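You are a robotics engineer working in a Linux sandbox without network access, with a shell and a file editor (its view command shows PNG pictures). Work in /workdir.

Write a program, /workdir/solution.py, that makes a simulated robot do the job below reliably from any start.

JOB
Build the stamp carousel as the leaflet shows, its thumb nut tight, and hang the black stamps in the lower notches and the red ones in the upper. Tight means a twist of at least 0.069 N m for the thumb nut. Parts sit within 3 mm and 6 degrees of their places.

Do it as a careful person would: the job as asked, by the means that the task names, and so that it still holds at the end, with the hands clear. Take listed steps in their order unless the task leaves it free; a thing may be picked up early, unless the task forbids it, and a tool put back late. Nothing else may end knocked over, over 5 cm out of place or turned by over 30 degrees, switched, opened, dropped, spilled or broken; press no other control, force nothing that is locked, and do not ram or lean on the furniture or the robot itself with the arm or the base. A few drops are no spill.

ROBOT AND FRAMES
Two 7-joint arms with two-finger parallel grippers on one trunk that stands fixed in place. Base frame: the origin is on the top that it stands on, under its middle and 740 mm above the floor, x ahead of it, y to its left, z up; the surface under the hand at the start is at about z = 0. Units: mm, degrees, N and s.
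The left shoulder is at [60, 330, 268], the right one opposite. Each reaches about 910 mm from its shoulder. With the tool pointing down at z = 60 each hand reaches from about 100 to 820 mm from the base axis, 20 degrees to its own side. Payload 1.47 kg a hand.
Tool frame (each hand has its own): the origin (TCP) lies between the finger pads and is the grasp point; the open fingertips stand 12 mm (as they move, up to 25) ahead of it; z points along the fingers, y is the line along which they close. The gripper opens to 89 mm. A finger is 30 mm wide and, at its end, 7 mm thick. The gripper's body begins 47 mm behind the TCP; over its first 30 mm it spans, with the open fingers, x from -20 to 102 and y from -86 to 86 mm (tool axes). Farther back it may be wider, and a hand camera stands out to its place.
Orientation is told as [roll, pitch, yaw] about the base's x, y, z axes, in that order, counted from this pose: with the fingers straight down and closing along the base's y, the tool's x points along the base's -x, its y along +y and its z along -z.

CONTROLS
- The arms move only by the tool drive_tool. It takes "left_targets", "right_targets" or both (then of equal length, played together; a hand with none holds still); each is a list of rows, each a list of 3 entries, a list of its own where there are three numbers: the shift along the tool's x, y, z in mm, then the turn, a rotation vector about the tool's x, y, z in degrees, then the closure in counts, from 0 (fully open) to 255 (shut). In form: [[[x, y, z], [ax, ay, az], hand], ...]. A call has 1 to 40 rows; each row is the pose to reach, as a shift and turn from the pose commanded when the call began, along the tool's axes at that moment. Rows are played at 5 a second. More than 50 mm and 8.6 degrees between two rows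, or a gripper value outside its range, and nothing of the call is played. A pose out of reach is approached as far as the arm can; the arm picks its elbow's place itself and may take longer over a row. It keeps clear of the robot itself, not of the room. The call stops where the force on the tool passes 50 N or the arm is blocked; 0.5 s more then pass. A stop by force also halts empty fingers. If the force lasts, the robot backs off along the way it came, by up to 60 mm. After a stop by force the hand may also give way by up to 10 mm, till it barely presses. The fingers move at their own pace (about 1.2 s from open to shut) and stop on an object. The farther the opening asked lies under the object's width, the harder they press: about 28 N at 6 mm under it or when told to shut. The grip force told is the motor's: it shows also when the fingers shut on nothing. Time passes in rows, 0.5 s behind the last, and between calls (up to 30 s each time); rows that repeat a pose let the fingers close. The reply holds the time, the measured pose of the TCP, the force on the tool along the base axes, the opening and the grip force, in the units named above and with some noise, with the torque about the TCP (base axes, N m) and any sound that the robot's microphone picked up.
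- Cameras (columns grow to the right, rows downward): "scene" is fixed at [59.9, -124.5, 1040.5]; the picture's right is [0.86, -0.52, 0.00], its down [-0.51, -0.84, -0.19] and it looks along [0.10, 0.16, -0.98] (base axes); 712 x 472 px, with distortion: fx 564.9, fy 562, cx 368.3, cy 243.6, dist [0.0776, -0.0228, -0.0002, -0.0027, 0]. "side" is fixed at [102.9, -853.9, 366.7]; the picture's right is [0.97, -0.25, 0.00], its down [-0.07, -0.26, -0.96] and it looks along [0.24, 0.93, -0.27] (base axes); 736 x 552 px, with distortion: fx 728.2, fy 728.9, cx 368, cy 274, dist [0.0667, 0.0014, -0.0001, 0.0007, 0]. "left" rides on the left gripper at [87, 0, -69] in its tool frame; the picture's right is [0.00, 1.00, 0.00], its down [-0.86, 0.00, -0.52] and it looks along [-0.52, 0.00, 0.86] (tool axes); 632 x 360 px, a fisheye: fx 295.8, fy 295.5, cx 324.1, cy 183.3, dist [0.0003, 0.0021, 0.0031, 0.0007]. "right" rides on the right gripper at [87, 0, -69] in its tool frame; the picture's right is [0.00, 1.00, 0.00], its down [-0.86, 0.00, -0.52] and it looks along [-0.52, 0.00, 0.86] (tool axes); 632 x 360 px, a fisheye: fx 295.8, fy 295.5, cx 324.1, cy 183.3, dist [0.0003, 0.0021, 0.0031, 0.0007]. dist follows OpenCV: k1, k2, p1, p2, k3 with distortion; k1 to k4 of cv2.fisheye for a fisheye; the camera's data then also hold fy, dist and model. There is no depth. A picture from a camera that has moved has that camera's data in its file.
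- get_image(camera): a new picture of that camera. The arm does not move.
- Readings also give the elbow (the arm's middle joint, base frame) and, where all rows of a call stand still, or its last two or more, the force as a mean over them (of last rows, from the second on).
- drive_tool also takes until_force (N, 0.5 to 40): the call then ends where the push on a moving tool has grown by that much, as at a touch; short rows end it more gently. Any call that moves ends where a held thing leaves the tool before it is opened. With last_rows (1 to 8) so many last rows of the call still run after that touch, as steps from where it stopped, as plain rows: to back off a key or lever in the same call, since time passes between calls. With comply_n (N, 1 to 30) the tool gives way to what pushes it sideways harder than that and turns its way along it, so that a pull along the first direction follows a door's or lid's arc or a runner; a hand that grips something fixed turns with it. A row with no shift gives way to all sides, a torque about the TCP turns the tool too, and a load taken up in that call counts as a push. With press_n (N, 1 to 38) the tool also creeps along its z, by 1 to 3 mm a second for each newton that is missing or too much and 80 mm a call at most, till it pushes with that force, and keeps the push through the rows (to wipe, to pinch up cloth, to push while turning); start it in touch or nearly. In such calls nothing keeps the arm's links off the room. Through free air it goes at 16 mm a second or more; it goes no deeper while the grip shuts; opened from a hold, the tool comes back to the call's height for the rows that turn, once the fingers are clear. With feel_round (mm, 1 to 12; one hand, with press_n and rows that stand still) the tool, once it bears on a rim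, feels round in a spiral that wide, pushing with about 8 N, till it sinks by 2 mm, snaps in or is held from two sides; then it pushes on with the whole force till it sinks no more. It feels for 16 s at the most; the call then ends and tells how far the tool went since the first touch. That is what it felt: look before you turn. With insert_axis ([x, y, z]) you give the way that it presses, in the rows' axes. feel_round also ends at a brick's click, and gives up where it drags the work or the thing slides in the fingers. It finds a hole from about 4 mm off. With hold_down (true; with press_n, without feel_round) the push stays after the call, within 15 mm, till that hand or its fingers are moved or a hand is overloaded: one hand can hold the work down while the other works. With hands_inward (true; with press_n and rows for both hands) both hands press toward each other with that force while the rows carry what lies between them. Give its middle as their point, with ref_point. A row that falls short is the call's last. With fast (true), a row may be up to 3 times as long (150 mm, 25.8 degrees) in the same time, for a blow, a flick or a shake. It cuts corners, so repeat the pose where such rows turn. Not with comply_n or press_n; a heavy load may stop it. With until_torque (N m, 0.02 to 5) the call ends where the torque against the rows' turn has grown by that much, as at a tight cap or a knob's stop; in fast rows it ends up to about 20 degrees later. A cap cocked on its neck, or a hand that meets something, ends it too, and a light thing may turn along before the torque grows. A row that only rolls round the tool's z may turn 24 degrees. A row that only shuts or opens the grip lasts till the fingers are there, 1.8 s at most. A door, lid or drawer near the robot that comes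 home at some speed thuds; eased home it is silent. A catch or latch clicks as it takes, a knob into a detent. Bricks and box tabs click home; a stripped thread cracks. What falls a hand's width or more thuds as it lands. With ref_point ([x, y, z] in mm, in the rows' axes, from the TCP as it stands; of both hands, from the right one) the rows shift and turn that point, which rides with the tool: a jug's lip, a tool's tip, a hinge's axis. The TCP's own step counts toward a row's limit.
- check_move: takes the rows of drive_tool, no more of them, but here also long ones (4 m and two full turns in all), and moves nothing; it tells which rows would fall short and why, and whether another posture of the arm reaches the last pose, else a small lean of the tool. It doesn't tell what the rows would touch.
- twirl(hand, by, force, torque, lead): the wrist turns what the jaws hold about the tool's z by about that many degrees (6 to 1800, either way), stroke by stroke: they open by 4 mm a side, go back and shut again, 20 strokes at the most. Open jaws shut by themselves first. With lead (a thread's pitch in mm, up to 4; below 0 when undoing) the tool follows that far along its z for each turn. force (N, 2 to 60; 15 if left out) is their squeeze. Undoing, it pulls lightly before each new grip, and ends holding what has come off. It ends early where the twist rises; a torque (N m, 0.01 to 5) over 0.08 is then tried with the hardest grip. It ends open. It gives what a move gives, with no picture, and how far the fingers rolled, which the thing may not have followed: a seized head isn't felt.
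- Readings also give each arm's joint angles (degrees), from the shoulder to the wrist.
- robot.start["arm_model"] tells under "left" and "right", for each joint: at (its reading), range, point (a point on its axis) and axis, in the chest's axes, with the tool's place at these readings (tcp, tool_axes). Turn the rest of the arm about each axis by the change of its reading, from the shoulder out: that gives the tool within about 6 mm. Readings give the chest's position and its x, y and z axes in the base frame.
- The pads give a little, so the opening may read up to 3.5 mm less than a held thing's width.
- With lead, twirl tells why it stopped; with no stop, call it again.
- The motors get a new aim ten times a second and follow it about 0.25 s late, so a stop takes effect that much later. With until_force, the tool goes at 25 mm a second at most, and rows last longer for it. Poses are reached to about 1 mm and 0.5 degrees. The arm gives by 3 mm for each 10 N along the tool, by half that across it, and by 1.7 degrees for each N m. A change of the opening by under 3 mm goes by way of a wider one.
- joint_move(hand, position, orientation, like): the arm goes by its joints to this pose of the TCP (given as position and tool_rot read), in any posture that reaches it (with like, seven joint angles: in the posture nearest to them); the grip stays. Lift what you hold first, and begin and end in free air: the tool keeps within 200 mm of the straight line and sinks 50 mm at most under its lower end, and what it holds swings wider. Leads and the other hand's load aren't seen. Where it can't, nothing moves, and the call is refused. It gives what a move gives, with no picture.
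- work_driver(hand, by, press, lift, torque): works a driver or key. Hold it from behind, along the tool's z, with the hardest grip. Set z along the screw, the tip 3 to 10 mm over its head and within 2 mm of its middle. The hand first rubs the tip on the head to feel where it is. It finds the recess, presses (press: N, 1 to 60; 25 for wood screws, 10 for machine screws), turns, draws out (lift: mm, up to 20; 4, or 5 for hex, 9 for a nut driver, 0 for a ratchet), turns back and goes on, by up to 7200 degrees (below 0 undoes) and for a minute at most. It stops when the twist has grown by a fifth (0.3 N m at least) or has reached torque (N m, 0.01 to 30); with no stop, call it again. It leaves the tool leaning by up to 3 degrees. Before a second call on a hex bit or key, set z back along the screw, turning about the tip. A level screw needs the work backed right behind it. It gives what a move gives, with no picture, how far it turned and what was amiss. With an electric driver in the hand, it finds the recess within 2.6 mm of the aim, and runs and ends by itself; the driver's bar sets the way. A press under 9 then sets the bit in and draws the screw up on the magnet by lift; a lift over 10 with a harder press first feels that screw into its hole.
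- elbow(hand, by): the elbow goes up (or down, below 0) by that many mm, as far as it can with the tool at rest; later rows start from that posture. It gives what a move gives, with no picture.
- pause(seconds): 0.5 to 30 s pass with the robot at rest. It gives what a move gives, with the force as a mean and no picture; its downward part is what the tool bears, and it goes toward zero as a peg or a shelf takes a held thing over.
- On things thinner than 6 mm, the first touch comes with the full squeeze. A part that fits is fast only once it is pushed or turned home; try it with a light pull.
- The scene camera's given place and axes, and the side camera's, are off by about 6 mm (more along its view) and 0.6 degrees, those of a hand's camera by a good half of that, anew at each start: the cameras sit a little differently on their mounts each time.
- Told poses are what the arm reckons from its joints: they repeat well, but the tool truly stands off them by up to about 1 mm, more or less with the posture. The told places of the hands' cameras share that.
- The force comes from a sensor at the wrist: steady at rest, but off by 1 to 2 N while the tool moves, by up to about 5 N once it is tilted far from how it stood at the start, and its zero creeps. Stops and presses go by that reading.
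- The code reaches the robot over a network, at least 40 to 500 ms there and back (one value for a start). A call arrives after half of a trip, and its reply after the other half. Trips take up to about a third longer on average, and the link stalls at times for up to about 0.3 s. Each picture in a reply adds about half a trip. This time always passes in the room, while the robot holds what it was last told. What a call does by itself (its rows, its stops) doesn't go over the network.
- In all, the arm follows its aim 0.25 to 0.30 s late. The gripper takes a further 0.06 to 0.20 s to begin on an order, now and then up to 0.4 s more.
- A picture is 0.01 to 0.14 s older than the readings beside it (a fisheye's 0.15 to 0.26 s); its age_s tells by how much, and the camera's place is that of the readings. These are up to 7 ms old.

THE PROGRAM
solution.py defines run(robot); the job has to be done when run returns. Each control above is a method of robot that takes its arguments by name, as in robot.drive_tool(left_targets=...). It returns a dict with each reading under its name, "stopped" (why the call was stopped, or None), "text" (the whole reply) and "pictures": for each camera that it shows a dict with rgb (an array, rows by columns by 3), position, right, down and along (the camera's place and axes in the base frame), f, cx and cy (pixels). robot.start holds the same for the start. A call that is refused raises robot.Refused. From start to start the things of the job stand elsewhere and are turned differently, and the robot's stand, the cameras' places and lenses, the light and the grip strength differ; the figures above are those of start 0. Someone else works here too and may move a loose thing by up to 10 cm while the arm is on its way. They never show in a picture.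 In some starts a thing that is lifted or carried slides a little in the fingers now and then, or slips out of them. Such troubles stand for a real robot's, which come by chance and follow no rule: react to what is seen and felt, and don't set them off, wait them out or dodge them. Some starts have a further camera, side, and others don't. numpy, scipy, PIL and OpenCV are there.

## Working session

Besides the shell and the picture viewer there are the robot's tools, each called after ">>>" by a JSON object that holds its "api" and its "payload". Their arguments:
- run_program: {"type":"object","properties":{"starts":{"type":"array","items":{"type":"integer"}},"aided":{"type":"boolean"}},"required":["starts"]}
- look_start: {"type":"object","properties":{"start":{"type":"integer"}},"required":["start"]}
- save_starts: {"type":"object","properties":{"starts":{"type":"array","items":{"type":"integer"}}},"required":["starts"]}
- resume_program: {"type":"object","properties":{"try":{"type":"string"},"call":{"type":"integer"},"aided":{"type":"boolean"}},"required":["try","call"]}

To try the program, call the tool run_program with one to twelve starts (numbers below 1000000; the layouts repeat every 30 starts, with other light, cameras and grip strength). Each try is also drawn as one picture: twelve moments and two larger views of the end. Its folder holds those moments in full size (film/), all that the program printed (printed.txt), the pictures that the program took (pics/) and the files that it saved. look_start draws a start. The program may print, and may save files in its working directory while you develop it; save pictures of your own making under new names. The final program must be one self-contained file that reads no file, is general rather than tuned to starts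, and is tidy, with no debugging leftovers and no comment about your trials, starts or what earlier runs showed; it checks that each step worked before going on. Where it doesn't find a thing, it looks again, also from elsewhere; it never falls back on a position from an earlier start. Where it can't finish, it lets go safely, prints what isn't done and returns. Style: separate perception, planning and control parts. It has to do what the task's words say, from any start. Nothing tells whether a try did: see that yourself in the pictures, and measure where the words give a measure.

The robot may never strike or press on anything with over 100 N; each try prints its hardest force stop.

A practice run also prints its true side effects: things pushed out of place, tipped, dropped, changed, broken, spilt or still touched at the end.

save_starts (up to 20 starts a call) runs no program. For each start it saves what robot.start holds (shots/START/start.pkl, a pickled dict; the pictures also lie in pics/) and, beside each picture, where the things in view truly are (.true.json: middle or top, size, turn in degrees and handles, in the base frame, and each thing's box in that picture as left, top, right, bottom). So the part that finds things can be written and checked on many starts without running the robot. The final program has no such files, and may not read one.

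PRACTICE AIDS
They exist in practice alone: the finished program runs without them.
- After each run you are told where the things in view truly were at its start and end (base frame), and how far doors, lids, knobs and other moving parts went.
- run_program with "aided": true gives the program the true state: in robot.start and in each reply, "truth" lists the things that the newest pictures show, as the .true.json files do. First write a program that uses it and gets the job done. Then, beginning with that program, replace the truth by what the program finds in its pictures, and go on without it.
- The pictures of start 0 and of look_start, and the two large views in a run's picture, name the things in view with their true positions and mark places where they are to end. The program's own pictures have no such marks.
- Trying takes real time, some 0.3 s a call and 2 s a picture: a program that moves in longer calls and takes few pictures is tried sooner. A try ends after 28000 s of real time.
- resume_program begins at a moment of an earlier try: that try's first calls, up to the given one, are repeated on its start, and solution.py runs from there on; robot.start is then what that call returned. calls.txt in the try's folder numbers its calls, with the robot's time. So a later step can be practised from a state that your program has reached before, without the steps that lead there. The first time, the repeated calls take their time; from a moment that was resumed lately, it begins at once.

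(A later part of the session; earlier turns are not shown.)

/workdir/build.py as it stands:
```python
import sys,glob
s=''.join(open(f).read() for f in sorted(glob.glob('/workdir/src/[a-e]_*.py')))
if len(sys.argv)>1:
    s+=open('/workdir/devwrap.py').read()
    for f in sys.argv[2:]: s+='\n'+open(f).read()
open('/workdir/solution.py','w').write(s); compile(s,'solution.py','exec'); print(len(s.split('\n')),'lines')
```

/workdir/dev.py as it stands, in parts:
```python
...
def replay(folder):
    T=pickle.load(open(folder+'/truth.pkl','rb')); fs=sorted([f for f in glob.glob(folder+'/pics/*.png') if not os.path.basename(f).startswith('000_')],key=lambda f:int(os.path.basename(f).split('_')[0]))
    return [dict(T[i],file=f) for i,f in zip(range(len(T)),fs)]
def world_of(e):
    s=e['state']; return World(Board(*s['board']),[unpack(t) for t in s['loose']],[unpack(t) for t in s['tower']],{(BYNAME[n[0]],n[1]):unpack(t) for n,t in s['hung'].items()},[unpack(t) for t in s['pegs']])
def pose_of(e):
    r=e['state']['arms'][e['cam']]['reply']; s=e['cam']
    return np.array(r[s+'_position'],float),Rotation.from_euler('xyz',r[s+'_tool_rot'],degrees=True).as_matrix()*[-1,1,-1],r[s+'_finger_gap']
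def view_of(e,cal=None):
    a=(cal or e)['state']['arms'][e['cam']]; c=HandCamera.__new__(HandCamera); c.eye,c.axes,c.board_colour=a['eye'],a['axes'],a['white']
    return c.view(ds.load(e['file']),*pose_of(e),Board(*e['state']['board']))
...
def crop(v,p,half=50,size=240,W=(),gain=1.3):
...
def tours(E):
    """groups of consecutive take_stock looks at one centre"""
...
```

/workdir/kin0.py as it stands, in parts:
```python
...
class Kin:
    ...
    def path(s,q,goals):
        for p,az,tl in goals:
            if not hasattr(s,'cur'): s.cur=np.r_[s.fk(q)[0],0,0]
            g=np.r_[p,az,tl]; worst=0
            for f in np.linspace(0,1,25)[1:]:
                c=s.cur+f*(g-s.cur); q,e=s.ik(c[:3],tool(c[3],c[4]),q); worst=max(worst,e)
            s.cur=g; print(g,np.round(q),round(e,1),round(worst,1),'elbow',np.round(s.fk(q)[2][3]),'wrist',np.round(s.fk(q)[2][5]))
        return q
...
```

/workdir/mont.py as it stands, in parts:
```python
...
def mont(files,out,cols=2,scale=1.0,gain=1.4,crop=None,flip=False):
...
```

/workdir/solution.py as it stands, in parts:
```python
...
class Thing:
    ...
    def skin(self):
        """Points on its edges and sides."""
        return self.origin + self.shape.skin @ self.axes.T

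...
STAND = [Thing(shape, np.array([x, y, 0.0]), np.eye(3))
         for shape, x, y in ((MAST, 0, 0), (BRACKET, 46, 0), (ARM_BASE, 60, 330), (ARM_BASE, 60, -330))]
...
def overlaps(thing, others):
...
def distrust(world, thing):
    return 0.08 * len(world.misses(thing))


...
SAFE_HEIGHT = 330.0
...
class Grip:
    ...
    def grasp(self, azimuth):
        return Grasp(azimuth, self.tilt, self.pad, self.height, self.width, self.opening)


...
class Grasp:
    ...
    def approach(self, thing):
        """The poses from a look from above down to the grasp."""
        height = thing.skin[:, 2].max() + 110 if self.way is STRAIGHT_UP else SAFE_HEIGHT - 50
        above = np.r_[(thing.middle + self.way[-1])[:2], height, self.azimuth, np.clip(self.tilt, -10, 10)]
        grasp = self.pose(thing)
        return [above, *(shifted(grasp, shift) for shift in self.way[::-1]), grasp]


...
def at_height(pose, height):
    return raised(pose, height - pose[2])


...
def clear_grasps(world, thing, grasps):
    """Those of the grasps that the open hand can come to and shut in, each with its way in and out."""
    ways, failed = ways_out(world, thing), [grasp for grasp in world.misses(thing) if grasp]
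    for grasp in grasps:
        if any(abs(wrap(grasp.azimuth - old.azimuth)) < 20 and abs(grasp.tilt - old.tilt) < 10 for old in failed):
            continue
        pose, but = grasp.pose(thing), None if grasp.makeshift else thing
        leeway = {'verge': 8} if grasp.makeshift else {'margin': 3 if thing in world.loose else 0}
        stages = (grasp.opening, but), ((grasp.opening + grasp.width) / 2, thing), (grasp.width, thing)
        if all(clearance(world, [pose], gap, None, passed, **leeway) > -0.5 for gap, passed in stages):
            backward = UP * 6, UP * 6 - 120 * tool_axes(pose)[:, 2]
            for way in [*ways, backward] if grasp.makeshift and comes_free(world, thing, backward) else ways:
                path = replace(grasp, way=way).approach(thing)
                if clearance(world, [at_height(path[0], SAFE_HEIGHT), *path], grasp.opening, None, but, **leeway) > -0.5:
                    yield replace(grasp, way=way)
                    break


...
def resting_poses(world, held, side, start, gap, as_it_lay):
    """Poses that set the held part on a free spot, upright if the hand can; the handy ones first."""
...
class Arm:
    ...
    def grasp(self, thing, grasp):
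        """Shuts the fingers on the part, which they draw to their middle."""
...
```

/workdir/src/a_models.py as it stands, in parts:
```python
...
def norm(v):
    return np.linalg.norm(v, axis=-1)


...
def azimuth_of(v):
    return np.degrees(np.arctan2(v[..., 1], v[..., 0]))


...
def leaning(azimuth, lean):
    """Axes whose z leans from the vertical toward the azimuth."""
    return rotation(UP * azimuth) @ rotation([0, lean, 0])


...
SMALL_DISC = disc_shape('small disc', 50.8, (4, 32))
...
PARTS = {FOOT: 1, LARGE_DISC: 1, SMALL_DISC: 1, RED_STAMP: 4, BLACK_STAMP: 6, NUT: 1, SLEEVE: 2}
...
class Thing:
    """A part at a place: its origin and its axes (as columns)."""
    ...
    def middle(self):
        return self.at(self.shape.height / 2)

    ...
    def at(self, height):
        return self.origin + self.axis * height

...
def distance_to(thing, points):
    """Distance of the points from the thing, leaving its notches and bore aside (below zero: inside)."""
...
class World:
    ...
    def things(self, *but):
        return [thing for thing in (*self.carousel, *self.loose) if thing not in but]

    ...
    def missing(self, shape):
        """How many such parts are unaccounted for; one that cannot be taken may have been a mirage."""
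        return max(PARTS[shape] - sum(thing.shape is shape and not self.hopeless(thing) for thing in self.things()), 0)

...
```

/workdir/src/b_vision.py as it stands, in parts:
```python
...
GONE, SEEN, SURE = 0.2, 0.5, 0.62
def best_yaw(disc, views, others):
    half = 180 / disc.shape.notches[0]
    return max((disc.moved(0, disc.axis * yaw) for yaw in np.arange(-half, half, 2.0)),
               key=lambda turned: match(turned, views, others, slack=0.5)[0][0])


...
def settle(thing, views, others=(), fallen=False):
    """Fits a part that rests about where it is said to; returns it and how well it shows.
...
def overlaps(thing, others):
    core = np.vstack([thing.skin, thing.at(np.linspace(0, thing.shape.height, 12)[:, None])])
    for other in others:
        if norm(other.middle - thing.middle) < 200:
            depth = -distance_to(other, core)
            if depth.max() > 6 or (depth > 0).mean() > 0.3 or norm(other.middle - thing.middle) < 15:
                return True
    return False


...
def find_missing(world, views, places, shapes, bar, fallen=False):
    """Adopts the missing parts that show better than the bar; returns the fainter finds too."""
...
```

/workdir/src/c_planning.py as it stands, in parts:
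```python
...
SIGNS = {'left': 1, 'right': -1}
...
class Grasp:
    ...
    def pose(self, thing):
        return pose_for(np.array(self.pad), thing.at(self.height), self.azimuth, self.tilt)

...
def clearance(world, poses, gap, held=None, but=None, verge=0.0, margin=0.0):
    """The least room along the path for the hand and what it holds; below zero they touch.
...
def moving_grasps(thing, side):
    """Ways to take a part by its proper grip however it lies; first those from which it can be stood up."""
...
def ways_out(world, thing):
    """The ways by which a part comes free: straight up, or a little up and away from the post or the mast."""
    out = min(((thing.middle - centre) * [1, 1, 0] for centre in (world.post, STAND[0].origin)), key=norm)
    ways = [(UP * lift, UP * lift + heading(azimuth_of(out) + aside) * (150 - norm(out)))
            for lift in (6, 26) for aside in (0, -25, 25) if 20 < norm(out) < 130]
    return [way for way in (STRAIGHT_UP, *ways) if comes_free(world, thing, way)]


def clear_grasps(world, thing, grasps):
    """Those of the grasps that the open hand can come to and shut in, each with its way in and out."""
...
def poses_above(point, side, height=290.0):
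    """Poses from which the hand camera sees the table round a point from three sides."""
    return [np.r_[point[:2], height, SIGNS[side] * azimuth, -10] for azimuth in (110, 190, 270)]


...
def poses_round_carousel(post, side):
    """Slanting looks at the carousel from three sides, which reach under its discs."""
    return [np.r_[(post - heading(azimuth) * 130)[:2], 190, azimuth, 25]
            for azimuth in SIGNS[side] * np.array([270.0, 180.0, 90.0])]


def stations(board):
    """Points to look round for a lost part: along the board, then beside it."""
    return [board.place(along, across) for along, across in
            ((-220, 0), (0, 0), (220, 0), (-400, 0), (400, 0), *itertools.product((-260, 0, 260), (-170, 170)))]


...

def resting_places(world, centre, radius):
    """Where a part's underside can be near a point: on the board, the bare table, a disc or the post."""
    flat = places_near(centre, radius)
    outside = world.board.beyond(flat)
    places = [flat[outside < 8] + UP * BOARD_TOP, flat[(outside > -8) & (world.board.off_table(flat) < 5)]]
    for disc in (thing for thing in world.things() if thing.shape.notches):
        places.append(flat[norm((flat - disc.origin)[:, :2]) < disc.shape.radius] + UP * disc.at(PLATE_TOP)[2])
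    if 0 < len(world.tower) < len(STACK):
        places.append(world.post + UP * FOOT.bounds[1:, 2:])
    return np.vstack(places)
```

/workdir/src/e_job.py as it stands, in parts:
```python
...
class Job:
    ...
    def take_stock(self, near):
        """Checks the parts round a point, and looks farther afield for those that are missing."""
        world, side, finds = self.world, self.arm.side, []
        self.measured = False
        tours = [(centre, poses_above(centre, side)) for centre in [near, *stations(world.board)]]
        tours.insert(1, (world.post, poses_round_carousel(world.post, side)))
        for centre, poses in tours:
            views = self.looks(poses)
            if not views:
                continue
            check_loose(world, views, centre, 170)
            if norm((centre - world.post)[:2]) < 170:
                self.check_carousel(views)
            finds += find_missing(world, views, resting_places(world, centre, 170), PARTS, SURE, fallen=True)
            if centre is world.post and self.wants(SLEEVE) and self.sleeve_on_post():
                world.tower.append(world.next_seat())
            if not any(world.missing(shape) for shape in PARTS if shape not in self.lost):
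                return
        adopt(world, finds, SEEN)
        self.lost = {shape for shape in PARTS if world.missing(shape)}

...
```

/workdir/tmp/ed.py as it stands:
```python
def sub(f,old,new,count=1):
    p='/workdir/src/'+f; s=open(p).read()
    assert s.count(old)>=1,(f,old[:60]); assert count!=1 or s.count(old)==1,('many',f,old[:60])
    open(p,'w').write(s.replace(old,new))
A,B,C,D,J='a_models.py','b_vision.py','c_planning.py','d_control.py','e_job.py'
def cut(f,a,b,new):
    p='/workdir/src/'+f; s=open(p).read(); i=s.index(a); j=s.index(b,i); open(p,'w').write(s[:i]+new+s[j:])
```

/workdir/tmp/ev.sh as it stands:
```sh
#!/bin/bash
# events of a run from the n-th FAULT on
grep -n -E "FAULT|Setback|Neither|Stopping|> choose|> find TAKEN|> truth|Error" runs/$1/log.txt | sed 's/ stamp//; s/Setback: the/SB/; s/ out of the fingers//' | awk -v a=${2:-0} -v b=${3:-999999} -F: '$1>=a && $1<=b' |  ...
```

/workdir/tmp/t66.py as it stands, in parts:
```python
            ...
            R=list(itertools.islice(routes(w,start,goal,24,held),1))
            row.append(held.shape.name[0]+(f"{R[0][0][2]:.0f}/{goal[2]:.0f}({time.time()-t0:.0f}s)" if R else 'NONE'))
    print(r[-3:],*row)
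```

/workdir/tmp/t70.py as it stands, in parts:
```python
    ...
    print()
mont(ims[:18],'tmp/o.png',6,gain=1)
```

```bash
cd /workdir && export OMP_NUM_THREADS=1 && cat > tmp/t71.py <<'EOF'
import sys; sys.path.insert(0,"."); from dev import *
R=int(sys.argv[1])
for r in sys.argv[2:]:
    E=replay(r); last={}
    TT=tours(E); n=0
    for T in TT:
        w=world_of(E[T[0]]); c=pose_of(E[T[0]])[0]
        if abs(c[2]-190)<5 or not w.tower: continue
        st=[norm((s-c)[:2]) for s in stations(w.board)]
        if min(st)>6: continue
        if not any(w.missing(s) for s in PARTS): continue
        n+=1
        if n>10: break
        V=[view_of(E[i]) for i in T]
        tr={}
        for e in E[:T[-1]+1]:
            for x in e['truth'] or []: tr[x['name']]=x
        before=list(w.loose); t0=time.time()
        f=find_missing(w,V,resting_places(w,c,R),PARTS,SURE,fallen=True)
        out=[]
        for t,s in f[:3]:
            key=[k for k,v in SH.items() if v is t.shape][0]
            d=min(norm(np.array(x['centre'])-t.middle) for x in tr.values() if key in x['name'])
            took=any(norm(t.middle-l.middle)<1 for l in w.loose if l not in before)
            out.append(f"{key} {t.middle.round().astype(int)} s{s:.2f} r{norm((t.middle-c)[:2]):.0f} err{d:.0f}{' TOOK' if took else ''}")
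        if out: print(r[-7:],T[0],len(T),c[:2].round(),f'{time.time()-t0:.0f}s',out,flush=True)
EOF
ls -d runs/033* runs/032* | tr '\n' ' '; (timeout 560 python3 tmp/t71.py 270 runs/033_start15[0-9] runs/033_start160 > tmp/o1.txt 2>&1 &) ; timeout 560 python3 tmp/t71.py 270 runs/032_start13[0-9] runs/032_start14[01] > tmp/o2.txt 2>&1; sleep 5; cat tmp/o1.txt tmp/o2.txt | cut -c1-220
```

```text
runs/032_start130 runs/032_start131 runs/032_start132 runs/032_start133 runs/032_start134 runs/032_start135 runs/032_start136 runs/032_start137 runs/032_start138 runs/032_start139 runs/032_start140 runs/032_start141 runs/033_start150 runs/033_start151 runs/033_start152 runs/033_start153 runs/033_start154 runs/033_start155 runs/033_start156 runs/033_start157 runs/033_start158 runs/033_start159 runs/033_start160 runs/033_start161 tart150 66 3 [ 283. -231.] 13s ['nut [ 73 -59  13] s0.93 r272 err2 TOOK', 'nut [ 73 -59  13] s0.93 r272 err2 TOOK', 'nut [ 82 -64  13] s0.86 r262 err11']
tart150 69 3 [272. -11.] 12s ['nut [ 72 -59  12] s0.93 r206 err2 TOOK', 'nut [ 71 -59  12] s0.93 r206 err2 TOOK', 'nut [ 71 -59  12] s0.93 r207 err2 TOOK']
tart153 16 3 [291.  -5.] 19s ['sleeve [364  60  17] s0.85 r97 err293 TOOK', 'sleeve [364  60  17] s0.85 r98 err293 TOOK', 'sleeve [365  62  17] s0.85 r100 err292']
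tart156 16 3 [302.  -8.] 19s ['sleeve [ 504 -129    9] s0.52 r235 err516']
tart157 94 3 [488. -14.] 15s ['black [371 -10  21] s0.55 r117 err256']
tart158 21 3 [287. -13.] 15s ['large [286 156  31] s0.55 r170 err13', 'large [286 156  31] s0.55 r170 err13']
tart158 29 3 [287. -13.] 18s ['large [286 157  31] s0.56 r170 err13', 'large [286 157  31] s0.56 r170 err13']
tart158 32 3 [280. 206.] 20s ['large [286 157  17] s0.75 r49 err1 TOOK', 'large [286 157  31] s0.69 r49 err13', 'large [286 157  31] s0.68 r49 err13']
tart158 61 3 [288. -13.] 22s ['large [286 156  31] s0.56 r169 err13', 'large [286 156  31] s0.56 r169 err13', 'large [286 156  31] s0.56 r169 err13']
tart158 64 3 [280. 206.] 18s ['large [287 157  17] s0.74 r50 err1 TOOK', 'large [286 157  32] s0.72 r50 err14', 'large [286 157  32] s0.72 r50 err14']
tart158 67 3 [273. 385.] 15s ['large [286 157  31] s0.55 r229 err13', 'large [286 157  31] s0.55 r229 err13', 'large [286 157  31] s0.55 r229 err13']
tart158 70 3 [456.  -8.] 12s ['large [287 156  32] s0.55 r236 err14', 'large [287 156  32] s0.55 r236 err14', 'large [287 156  32] s0.55 r236 err14']
tart159 74 3 [ 328. -227.] 17s ['black [ 310 -106   22] s0.71 r122 err174 TOOK', 'black [ 310 -106   22] s0.71 r122 err174 TOOK', 'black [ 310 -106   22] s0.70 r122 err174 TOOK']
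tart160 28 2 [ 297. -232.] 12s ['sleeve [ 492 -237   32] s0.52 r196 err605']
tart160 33 3 [288. 207.] 20s ['sleeve [436 115   9] s0.60 r174 err303', 'sleeve [436 115   9] s0.60 r174 err303', 'sleeve [436 116   9] s0.60 r174 err303']
tart131 471 3 [ 302. -229.] 39s ['black [321 -62  25] s0.52 r169 err100']
tart133 101 3 [284. -18.] 19s ['black [85  4 13] s0.60 r200 err211', 'black [85  4 14] s0.60 r200 err211', 'black [85  4 14] s0.60 r200 err211']
tart133 116 2 [114. -23.] 17s ['black [86  4 14] s0.58 r39 err210', 'black [86  4 14] s0.58 r39 err210', 'black [86  4 14] s0.58 r39 err210']
tart133 146 3 [284. -18.] 17s ['black [53 31 12] s0.68 r236 err238 TOOK', 'black [53 31 13] s0.66 r235 err237 TOOK', 'black [54 31 13] s0.66 r235 err237']
tart134 203 3 [ 296. -237.] 19s ['red [383 -26  41] s0.78 r228 err256 TOOK', 'red [384 -13  21] s0.67 r241 err269']
tart134 209 3 [311. 202.] 17s ['red [384 -26  41] s0.76 r240 err256 TOOK', 'red [384 -26  41] s0.76 r240 err256 TOOK', 'red [385 -37  21] s0.63 r250 err247']
tart134 215 3 [ 465. -283.] 15s ['red [384 -26  41] s0.76 r269 err256 TOOK']
tart134 219 3 [472. -22.] 14s ['red [384 -26  41] s0.75 r89 err256 TOOK']
```

```bash
cd /workdir && export OMP_NUM_THREADS=1 && cat > tmp/t72.py <<'EOF'
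import sys; sys.path.insert(0,"."); from dev import *
ims=[]
for r,i,key,p in [('033_start153',16,'sleeve',(364,60,17)),('033_start159',74,'black',(310,-106,22)),('032_start133',146,'black',(53,31,12)),('032_start134',203,'red',(383,-26,41)),('033_start160',33,'sleeve',(436,115,9))]:
    E=replay('runs/'+r)
    print(r,sorted({(tuple(x['centre']),x['tilt']) for e in E[i:i+3] for x in e['truth'] or [] if key in x['name']},key=lambda c:norm(np.array(c[0])-p))[:2])
    ims+=[crop(view_of(E[k]),p,70,210) for k in range(i,i+3)]
mont(ims,'tmp/o.png',6,gain=1)
EOF
python3 tmp/t72.py
```

```text
033_start153 [((365.0, 62.0, 16.0), 90), ((180.0, 286.0, 41.0), 0)]
033_start159 [((310.0, -106.0, 23.0), 97), ((377.0, -44.0, 82.0), 0)]
032_start133 [((55.0, 31.0, 15.0), 97), ((56.0, 31.0, 15.0), 97)]
032_start134 [((384.0, -25.0, 41.0), 0), ((222.0, -204.0, 41.0), 0)]
033_start160 [((431.0, 118.0, 14.0), 100), ((187.0, 285.0, 41.0), 0)]
```

View /workdir/tmp/o.png

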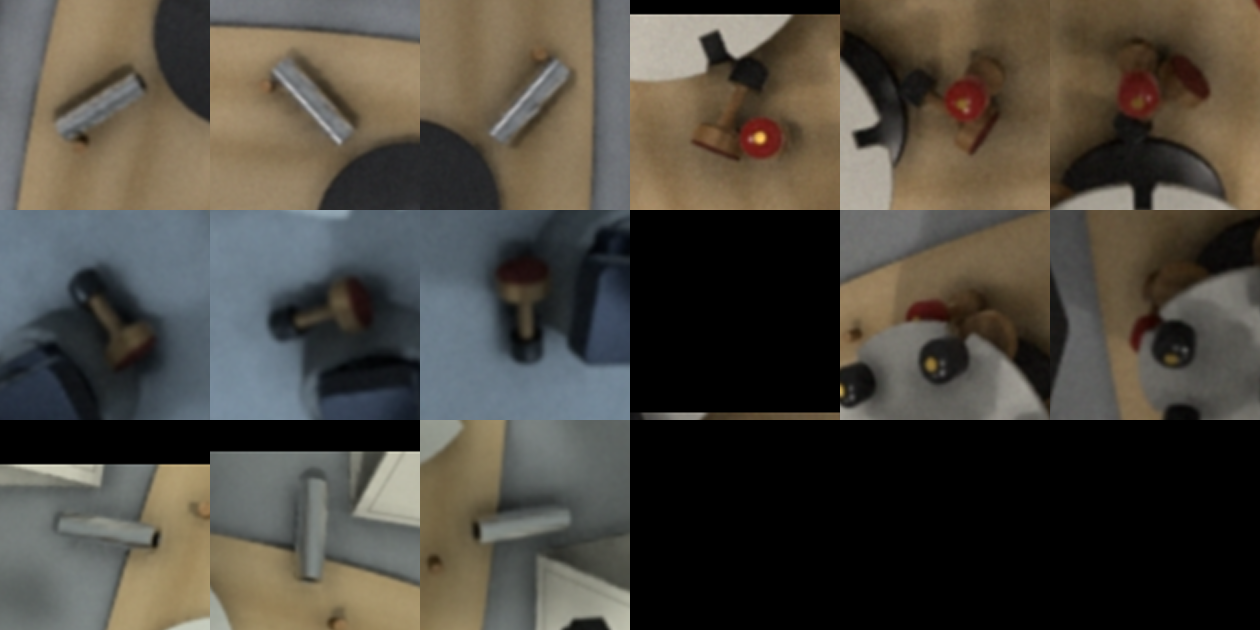

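```bash
cd /workdir && export OMP_NUM_THREADS=1 && cat > tmp/e26.py <<'EOF'
from ed import *
sub(J,"""        tours = [(centre, poses_above(centre, side)) for centre in [near, *stations(world.board)]]
        tours.insert(1, (world.post, poses_round_carousel(world.post, side)))
        for centre, poses in tours:
""","""        tours = [(near, 170, poses_above(near, side)), (world.post, 170, poses_round_carousel(world.post, side)),
                 *((centre, 270, poses_above(centre, side)) for centre in stations(world.board))]
        for centre, radius, poses in tours:
""")
sub(J,"resting_places(world, centre, 170)","resting_places(world, centre, radius)")
EOF
cd tmp && python3 e26.py && cd .. && cat > tmp/t73.py <<'EOF'
import sys; sys.path.insert(0,"."); from dev import *
E=replay('runs/033_start161'); T=[32,33,34]
V=[view_of(E[i]) for i in T]; w=world_of(E[T[0]])
g=best_yaw(Thing(SMALL_DISC,np.array([270,50,92.]),leaning(90,4)),V,w.things()); t,s=settle(g,V,w.things(),True); print(t.middle,t.lean,azimuth_of(t.axis),s)
core=np.vstack([t.skin, t.at(np.linspace(0, t.shape.height, 12)[:, None])]); d=-distance_to(w.tower[-1],core); print(d.max(),(d>0).mean(),(d>1).mean(),(d>1.5).mean())
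w.loose.append(t)
for side in SIGNS:
    G=moving_grasps(t,side); print(side,len(G),[(round(g.azimuth),round(g.tilt)) for g in clear_grasps(w,t,G)])
    print([(round(g.azimuth),round(g.tilt),round(clearance(w,[g.pose(t)],45,None,t),1)) for g in G])
print(ways_out(w,t))
EOF
python3 tmp/t73.py
```

```text
[270.34  50.    98.97] 4.172678660183474 116.94705995660298 0.906274642312265
-18.725959352588013 0.0 0.0 0.0
left 10 [(297, 25), (117, -25)]
[(117, 1, np.float64(-15.8)), (297, 9, np.float64(4.4)), (117, 38, np.float64(-41.3)), (297, -53, np.float64(-27.2)), (117, 0, np.float64(-15.0)), (297, 0, np.float64(3.6)), (117, 25, np.float64(-19.3)), (297, 25, np.float64(5.3)), (117, -25, np.float64(5.3)), (297, -25, np.float64(-19.3))]
right 10 [(-63, 25), (-243, -25)]
[(-243, 1, np.float64(-15.8)), (-63, 9, np.float64(4.4)), (-243, 38, np.float64(-41.3)), (-63, -53, np.float64(-27.2)), (-243, 0, np.float64(-15.0)), (-63, 0, np.float64(3.6)), (-243, 25, np.float64(-19.3)), (-63, 25, np.float64(5.3)), (-243, -25, np.float64(5.3)), (-63, -25, np.float64(-19.3))]
[(array([ 0.,  0., 40.]),), (array([0., 0., 6.]), array([-32.17,  72.17,   6.  ])), (array([0., 0., 6.]), array([ 1.34, 79.  ,  6.  ])), (array([0., 0., 6.]), array([-59.66,  51.81,   6.  ])), (array([ 0.,  0., 26.]), array([-32.17,  72.17,  26.  ])), (array([ 0.,  0., 26.]), array([ 1.34, 79.  , 26.  ])), (array([ 0.,  0., 26.]), array([-59.66,  51.81,  26.  ]))]
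```

```bash
cd /workdir && export OMP_NUM_THREADS=1 && sed -i 's/w.tower\[-1\],core/w.tower[2],core/' tmp/t73.py && python3 tmp/t73.py | head -2; grep -n "depth > 0\|depth>0" tmp/e*.py tmp/t*.py | cut -c1-200
```

```text
[270.34  50.    98.97] 4.172678660183474 116.94705995660298 0.906274642312265
1.940509775913142 0.36097560975609755 0.22926829268292684 0.0975609756097561
```

```bash
cd /workdir && export OMP_NUM_THREADS=1 && cat > tmp/e27.py <<'EOF'
from ed import *
sub(B,"(depth > 0).mean() > 0.3","(depth > 1.5).mean() > 0.3")
EOF
cd tmp && python3 e27.py && cd ..; tmp/ev.sh 033_start153 | head -50
```

```text
1:FAULT mode stack
60:  > choose sleeve 372,94,40 lean 0 az 0 az 250 tilt 40 h 47 open 45  way 0,0,40
71:FAULT drop sleeve stack>travel 19
73:SB sleeve slipped.
85:  > find TAKEN 0.85 364,60,17 sleev e=-0.8,-2.4,1.0 l90/90
96:  > truth [('space', [365.0, 62.0, 16.0], 90, -40.0)]
111:  > choose sleeve 181,286,40 lean 0 az 0 az 205 tilt 40 h 47 open 45  way 0,0,40
143:  > choose large disc 312,232,17 lean 0 az 0 az 240 tilt 35 h 12 open 45  way 0,0,40
167:FAULT drop large disc stack>lower_onto_post 2
169:SB large disc slipped.
183:  > find TAKEN 0.65 365,61,17 sleev e=0.2,-0.6,1.0 l90/90
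187:  > truth [('space', [365.0, 62.0, 16.0], 90, -40.0)]
198:  > choose sleeve 365,61,17 lean 90 az -130 None
202:  > choose sleeve 365,61,17 lean 90 az -130 az 230 tilt 25 h 47 open 45  way 15,38,6
214:SB left hand did not get where it was sent.
233:SB left hand did not get where it was sent.
248:  > find TAKEN 0.88 313,228,17 sleev e=-1.1,-0.7,1.0 l90/90
255:  > truth [('space', [314.0, 229.0, 16.0], 90, 120.0)]
266:  > choose sleeve 313,228,17 lean 90 az 28 None
270:  > choose sleeve 313,228,17 lean 90 az 28 az 28 tilt -50 h 47 open 45  way 0,0,40
294:  > find TAKEN 0.84 317,241,40 sleev e=0.0,0.4,-0.5 l0/180
296:  > truth [('space', [317.0, 241.0, 41.0], 180, -174.0)]
310:  > choose sleeve 317,241,40 lean 0 az 0 az 250 tilt 40 h 47 open 45  way 0,0,40
343:  > choose small disc 212,113,17 lean 0 az 0 az 255 tilt 5 h 13 open 45  way 0,0,40
367:FAULT drop small disc stack>lower_onto_post 3
369:SB small disc found nothing to sit on.
372:SB small disc slipped.
383:  > find TAKEN 0.96 329,212,17 small e=-0.1,0.6,-0.2 y-0.5
394:  > truth [('space', [287.0, -15.0, 142.0], 180, 177.0)]
408:  > choose small disc 329,212,17 lean 0 az 0 az 255 tilt 5 h 13 open 45  way 0,0,40
459:  > choose thumb nut 183,217,25 lean 0 az 0 az -215 tilt 0 h 28 open 52  way 0,0,40
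478:FAULT drop thumb nut stack>travel 31
480:SB thumb nut slipped.
495:  > truth [('space', [287.0, -15.0, 142.0], 180, 176.0)]
512:  > choose thumb nut 287,-15,217 lean 0 az 0 az -110 tilt 0 h 28 open 52  way 0,0,40
570:  > choose black 366,-137,41 lean 0 az 0 az -180 tilt 15 h 56 open 45  way 0,0,40
606:  > choose black 217,-143,41 lean 0 az 0 az -180 tilt 15 h 56 open 45  way 0,0,40
643:  > choose black 294,-200,41 lean 0 az 0 az -180 tilt 15 h 56 open 45  way 0,0,40
680:  > choose black 371,-257,41 lean 0 az 0 az -180 tilt 15 h 56 open 45  way 0,0,40
716:  > choose black 221,-263,41 lean 0 az 0 az -180 tilt 15 h 56 open 45  way 0,0,40
752:  > choose red 292,-140,41 lean 0 az 0 az -220 tilt 15 h 56 open 45  way 0,0,40
784:  > find TAKEN 0.93 369,-178,41 red s e=0.2,-0.0,-0.4
786:  > truth [('space', [287.0, -14.0, 141.0], 180, 174.0)]
800:  > choose black 298,-320,41 lean 0 az 0 az -180 tilt 15 h 56 open 45  way 0,0,40
836:  > choose red 369,-178,41 lean 0 az 0 az -180 tilt 15 h 56 open 45  way 0,0,40
872:  > choose red 218,-203,41 lean 0 az 0 az -180 tilt 15 h 56 open 45  way 0,0,40
909:  > choose red 296,-260,41 lean 0 az 0 az -180 tilt 15 h 56 open 45  way 0,0,40
945:  > choose red 223,-323,41 lean 0 az 0 az -180 tilt 15 h 56 open 45  way 0,0,40
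```

```bash
cd /workdir && sed -n 198,240p runs/033_start153/log.txt | cut -c1-220
```

```text
  > choose sleeve 365,61,17 lean 90 az -130 None
218 339.3 l joint 379.7,100.2,330.2,229.5,10.2 F 0.2,0.3,-0.1 Tz 0.03 g 88.9 q 26,-15,3,116,11,81,77 
220 341.4 l drive 379.7,99.9,330.1,229.5,10.1 F 0.5,0.2,-0.5 Tz 0.02 g 45.4 q 26,-15,3,116,11,81,77 
221 342.3 l drive 381.0,99.6,330.1,229.5,10.1 F 0.5,0.1,-0.1 Tz 0.02 g 45.4 q 26,-15,3,116,11,81,77 
  > choose sleeve 365,61,17 lean 90 az -130 az 230 tilt 25 h 47 open 45  way 15,38,6
222 343.4 l drive 379.2,99.9,279.7,230.0,10.0 F 0.5,0.4,0.1 Tz 0.04 g 45.4 q 26,-15,4,124,11,73,76 
224 IMAGE 33 stack>fetch>rearrange>pick
   score confirm sleev 0.99
   score confirm sleev 0.99
  # confirm sleev e=-3.0,-1.4,1.0 l90/90
225 346.6 l drive 369.6,91.0,44.5,229.5,24.9 F 0.3,0.6,0.4 Tz 0.04 g 45.4 q 25,10,2,139,36,43,48 
226 348.9 l drive until_force=5 354.4,50.7,45.6,229.6,24.7 F 0.4,0.3,-0.3 Tz 0.03 g 45.4 q 29,11,6,139,38,40,52 
227 349.8 l drive until_force=5 355.1,51.5,39.6,229.5,25.2 F 0.7,0.3,0.1 Tz 0.01 g 45.4 q 28,12,6,139,40,39,50 
228 350.7 l drive until_force=5 353.9,52.1,39.5,229.6,25.2 F 0.5,0.5,0.2 Tz 0.03 g 45.4 q 28,12,6,139,40,39,50 
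229 352.7 l drive 354.2,52.1,39.5,229.6,25.4 F 0.4,0.5,0.1 Tz 0.02 g 16.9 q 28,12,6,138,39,40,50 
230 354.1 l drive 374.2,85.1,52.2,229.4,25.0 F 5.3,-9.0,8.2 Tz -0.02 g 16.9 q 25,10,3,139,38,42,46 
Setback: the left hand did not get where it was sent.
232 356.1 l drive 374.8,85.1,52.1,229.4,24.9 F 5.9,-9.8,8.5 Tz -0.02 g 16.9 q 25,10,3,138,36,43,48 
233 check NO left hand would fall short: row 7, 8, 9, 10, 11 (row 7: the arm would meet the robot's body; short by 7.0 mm and 72.0 degrees; another posture of the arm reaches the last pose)
234 check NO left hand would fall short: row 9, 10, 11, 12, 13, 14 (row 9: joint 3, 4 at its end (1 is at the shoulder); short by 7.0 mm and 72.0 degrees; another posture of the arm reaches the last pose)
235 check NO left hand would fall short: row 7, 8, 9, 10, 11 (row 7: joint 2, 7 at its end (1 is at the shoulder); short by 1.0 mm and 13.0 degrees; another posture of the arm reaches the last pose)
236 check NO left hand would fall short: row 9, 10, 11, 12, 13, 14 (row 9: joint 2, 7 at its end (1 is at the shoulder); short by 1.0 mm and 14.0 degrees; another posture of the arm reaches the last pose)
237 check NO left hand would fall short: row 7, 8, 9, 10, 11 (row 7: the arm would meet the robot's body; short by 1.0 mm and 13.0 degrees; another posture of the arm reaches the last pose)
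238 check NO left hand would fall short: row 9, 10, 11, 12, 13, 14 (row 9: the arm would meet the robot's body; short by 1.0 mm and 14.0 degrees; another posture of the arm reaches the last pose)
239 check NO left hand would fall short: row 7, 8, 9, 10, 11 (row 7: the arm would meet the robot's body; short by 1.0 mm and 13.0 degrees; another posture of the arm reaches the last pose)
240 check NO left hand would fall short: row 9, 10, 11, 12, 13, 14 (row 9: the arm would meet the robot's body; short by 1.0 mm and 14.0 degrees; another posture of the arm reaches the last pose)
241 check NO left hand would fall short: row 7, 8, 10, 11, 12 (row 7: joint 2, 7 at its end (1 is at the shoulder); short by 2.0 mm and 28.0 degrees; another posture of the arm reaches the last pose)
242 check NO left hand would fall short: row 8, 9, 12, 13, 14 (row 8: joint 2, 7 at its end (1 is at the shoulder); short by 2.0 mm and 27.0 degrees; another posture of the arm reaches the last pose)
243 check NO left hand would fall short: row 7, 8, 10, 11, 12 (row 7: joint 2, 7 at its end (1 is at the shoulder); short by 2.0 mm and 25.0 degrees; another posture of the arm reaches the last pose)
244 check NO left hand would fall short: row 8, 9, 10, 11, 12, 13, 14 (row 8: the arm would meet the robot's body; short by 4.0 mm and 50.0 degrees; another posture of the arm reaches the last pose)
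245 check NO left hand would fall short: row 7, 8, 10, 11, 12 (row 7: the arm would meet the robot's body; short by 2.0 mm and 26.0 degrees; another posture of the arm reaches the last pose)
246 check NO left hand would fall short: row 8, 9, 10, 11, 12, 13, 14 (row 8: the arm would meet the robot's body; short by 2.0 mm and 27.0 degrees; another posture of the arm reaches the last pose)
247 check NO left hand would fall short: row 7, 8, 10, 11, 12 (row 7: the arm would meet the robot's body; short by 2.0 mm and 27.0 degrees; another posture of the arm reaches the last pose)
248 check NO left hand would fall short: row 8, 9, 12, 13, 14 (row 8: the arm would meet the robot's body; short by 2.0 mm and 27.0 degrees; another posture of the arm reaches the last pose)
250 364.8 l drive 317.7,234.7,75.6,60.2,25.5 F -0.1,-0.5,-0.3 Tz 0.02 g 16.9 q 32,-17,3,164,-37,44,-56 
Setback: the left hand did not get where it was sent.
252 366.7 l drive 317.3,235.2,76.6,60.1,25.3 F 0.4,0.2,-0.3 Tz 0.02 g 16.9 q 32,-18,3,165,-38,42,-55 
254 369.4 l drive 327.7,236.2,79.0,30.2,25.8 F 0.3,-0.1,-0.1 Tz 0.03 g 16.9 q 29,-26,-3,173,-53,29,-76 
255 372.0 l drive until_force=3 327.5,237.2,39.3,29.7,25.4 F 0.2,-0.5,0.6 Tz 0.05 g 16.9 q 21,-13,1,171,-73,20,-59 STOP
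256 372.9 l drive until_force=3 327.8,237.1,38.9,29.7,25.4 F 0.4,-0.3,-0.1 Tz 0.04 g 16.9 q 21,-13,1,170,-73,20,-59 STOP
257 374.8 l drive 327.8,237.1,38.9,29.7,25.4 F 0.3,-0.2,0.0 Tz 0.04 g 45.4 q 21,-13,1,170,-73,20,-59 
259 377.5 l drive 327.5,236.2,330.1,29.9,25.4 F 0.4,-0.5,0.0 Tz 0.05 g 45.4 q 41,-51,-2,145,-26,78,-106 
260 379.6 l drive 328.5,236.8,330.0,29.8,25.3 F 0.4,0.2,0.0 Tz 0.01 g 88.9 q 41,-51,-2,145,-26,77,-106 
```

```bash
cd /workdir && python3 build.py && (python3 -m pyflakes solution.py 2>&1 | head); awk 'length>120{print FILENAME":"FNR": "length}' solution.py; python3 - <<'EOF'
import ast,re
src=open('/workdir/solution.py').read(); tree=ast.parse(src)
names=[n.name for n in ast.walk(tree) if isinstance(n,(ast.FunctionDef,ast.ClassDef))]
names+=[t.id for n in tree.body if isinstance(n,ast.Assign) for x in n.targets for t in ast.walk(x) if isinstance(t,ast.Name)]
for n in sorted(set(names)):
    if len(re.findall(r'\b'+n+r'\b',src))<2: print('unused',n)
print([l.strip() for l in src.split('\n') if 'print(' in l or 'open(' in l or 'truth' in l])
EOF
```

```text
2048 lines
python3.13: No module named pyflakes
solution.py:325: 123
solution.py:850: 122
solution.py:892: 127
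solution.py:1152: 122
solution.py:1179: 121
solution.py:1837: 122
["print(f'Setback: {setback}.')", "print(f'Neither hand can take the {thing.shape.name} as it seems to lie.')", "print(f'Setback: {setback}.')", "print(f'Stopping: {reason}.')", "print('Not done: ' + '; '.join(left) + '.' if left else 'The carousel is built and all ten stamps hang.')"]
```

```bash
cd /workdir && for n in 325 850 892 1152 1179 1837; do sed -n ${n}p solution.py; done
```

```text
        return [grasp for old, grasp in self.letdowns if old.shape is thing.shape and norm(old.middle - thing.middle) < 15]
    others = [thing for thing in world.things(world.hung.get(notch)) if thing.shape is seat.shape or thing in world.tower]
        if score - distrust(world, thing) > bar and world.missing(thing.shape) and not overlaps(thing, world.things() + STAND):
        return np.array([distance_to(other, thing.skin[::2] + shifts[:, None]).min() for other in world.carousel + STAND])
                if clearance(world, [at_height(path[0], SAFE_HEIGHT), *path], grasp.opening, None, but, **leeway) > -0.5:
        for pose in itertools.islice(resting_poses(self.world, arm.held, arm.side, arm.pose, arm.gap, arm.makeshift), 30):
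```

```bash
cd /workdir && cat > tmp/e28.py <<'EOF'
from ed import *
sub(A,"""        return [grasp for old, grasp in self.letdowns if old.shape is thing.shape and norm(old.middle - thing.middle) < 15]
""","""        return [grasp for old, grasp in self.letdowns
                if old.shape is thing.shape and norm(old.middle - thing.middle) < 15]
""")
sub(B,"""    others = [thing for thing in world.things(world.hung.get(notch)) if thing.shape is seat.shape or thing in world.tower]
""","""    others = [thing for thing in world.things(world.hung.get(notch))
              if thing.shape is seat.shape or thing in world.tower]
""")
sub(B,"""        if score - distrust(world, thing) > bar and world.missing(thing.shape) and not overlaps(thing, world.things() + STAND):
""","""        believed = score - distrust(world, thing) > bar
        if believed and world.missing(thing.shape) and not overlaps(thing, world.things() + STAND):
""")
sub(C,"""        return np.array([distance_to(other, thing.skin[::2] + shifts[:, None]).min() for other in world.carousel + STAND])
""","""        skin = thing.skin[::2] + shifts[:, None]
        return np.array([distance_to(other, skin).min() for other in world.carousel + STAND])
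""")
sub(C,"""                path = replace(grasp, way=way).approach(thing)
                if clearance(world, [at_height(path[0], SAFE_HEIGHT), *path], grasp.opening, None, but, **leeway) > -0.5:
""","""                path = replace(grasp, way=way).approach(thing)
                path.insert(0, at_height(path[0], SAFE_HEIGHT))
                if clearance(world, path, grasp.opening, None, but, **leeway) > -0.5:
""")
sub(J,"""        for pose in itertools.islice(resting_poses(self.world, arm.held, arm.side, arm.pose, arm.gap, arm.makeshift), 30):
""","""        poses = resting_poses(self.world, arm.held, arm.side, arm.pose, arm.gap, arm.makeshift)
        for pose in itertools.islice(poses, 30):
""")
EOF
cd tmp && python3 e28.py && cd .. && python3 build.py && awk 'length>120' solution.py; cp solution.py tmp/solution_034.py; OMP_NUM_THREADS=1 python3 tmp/t73.py | sed -n '3p;5p'
```

```text
2054 lines
left 10 [(297, 25), (117, -25)]
right 10 [(-63, 25), (-243, -25)]
```

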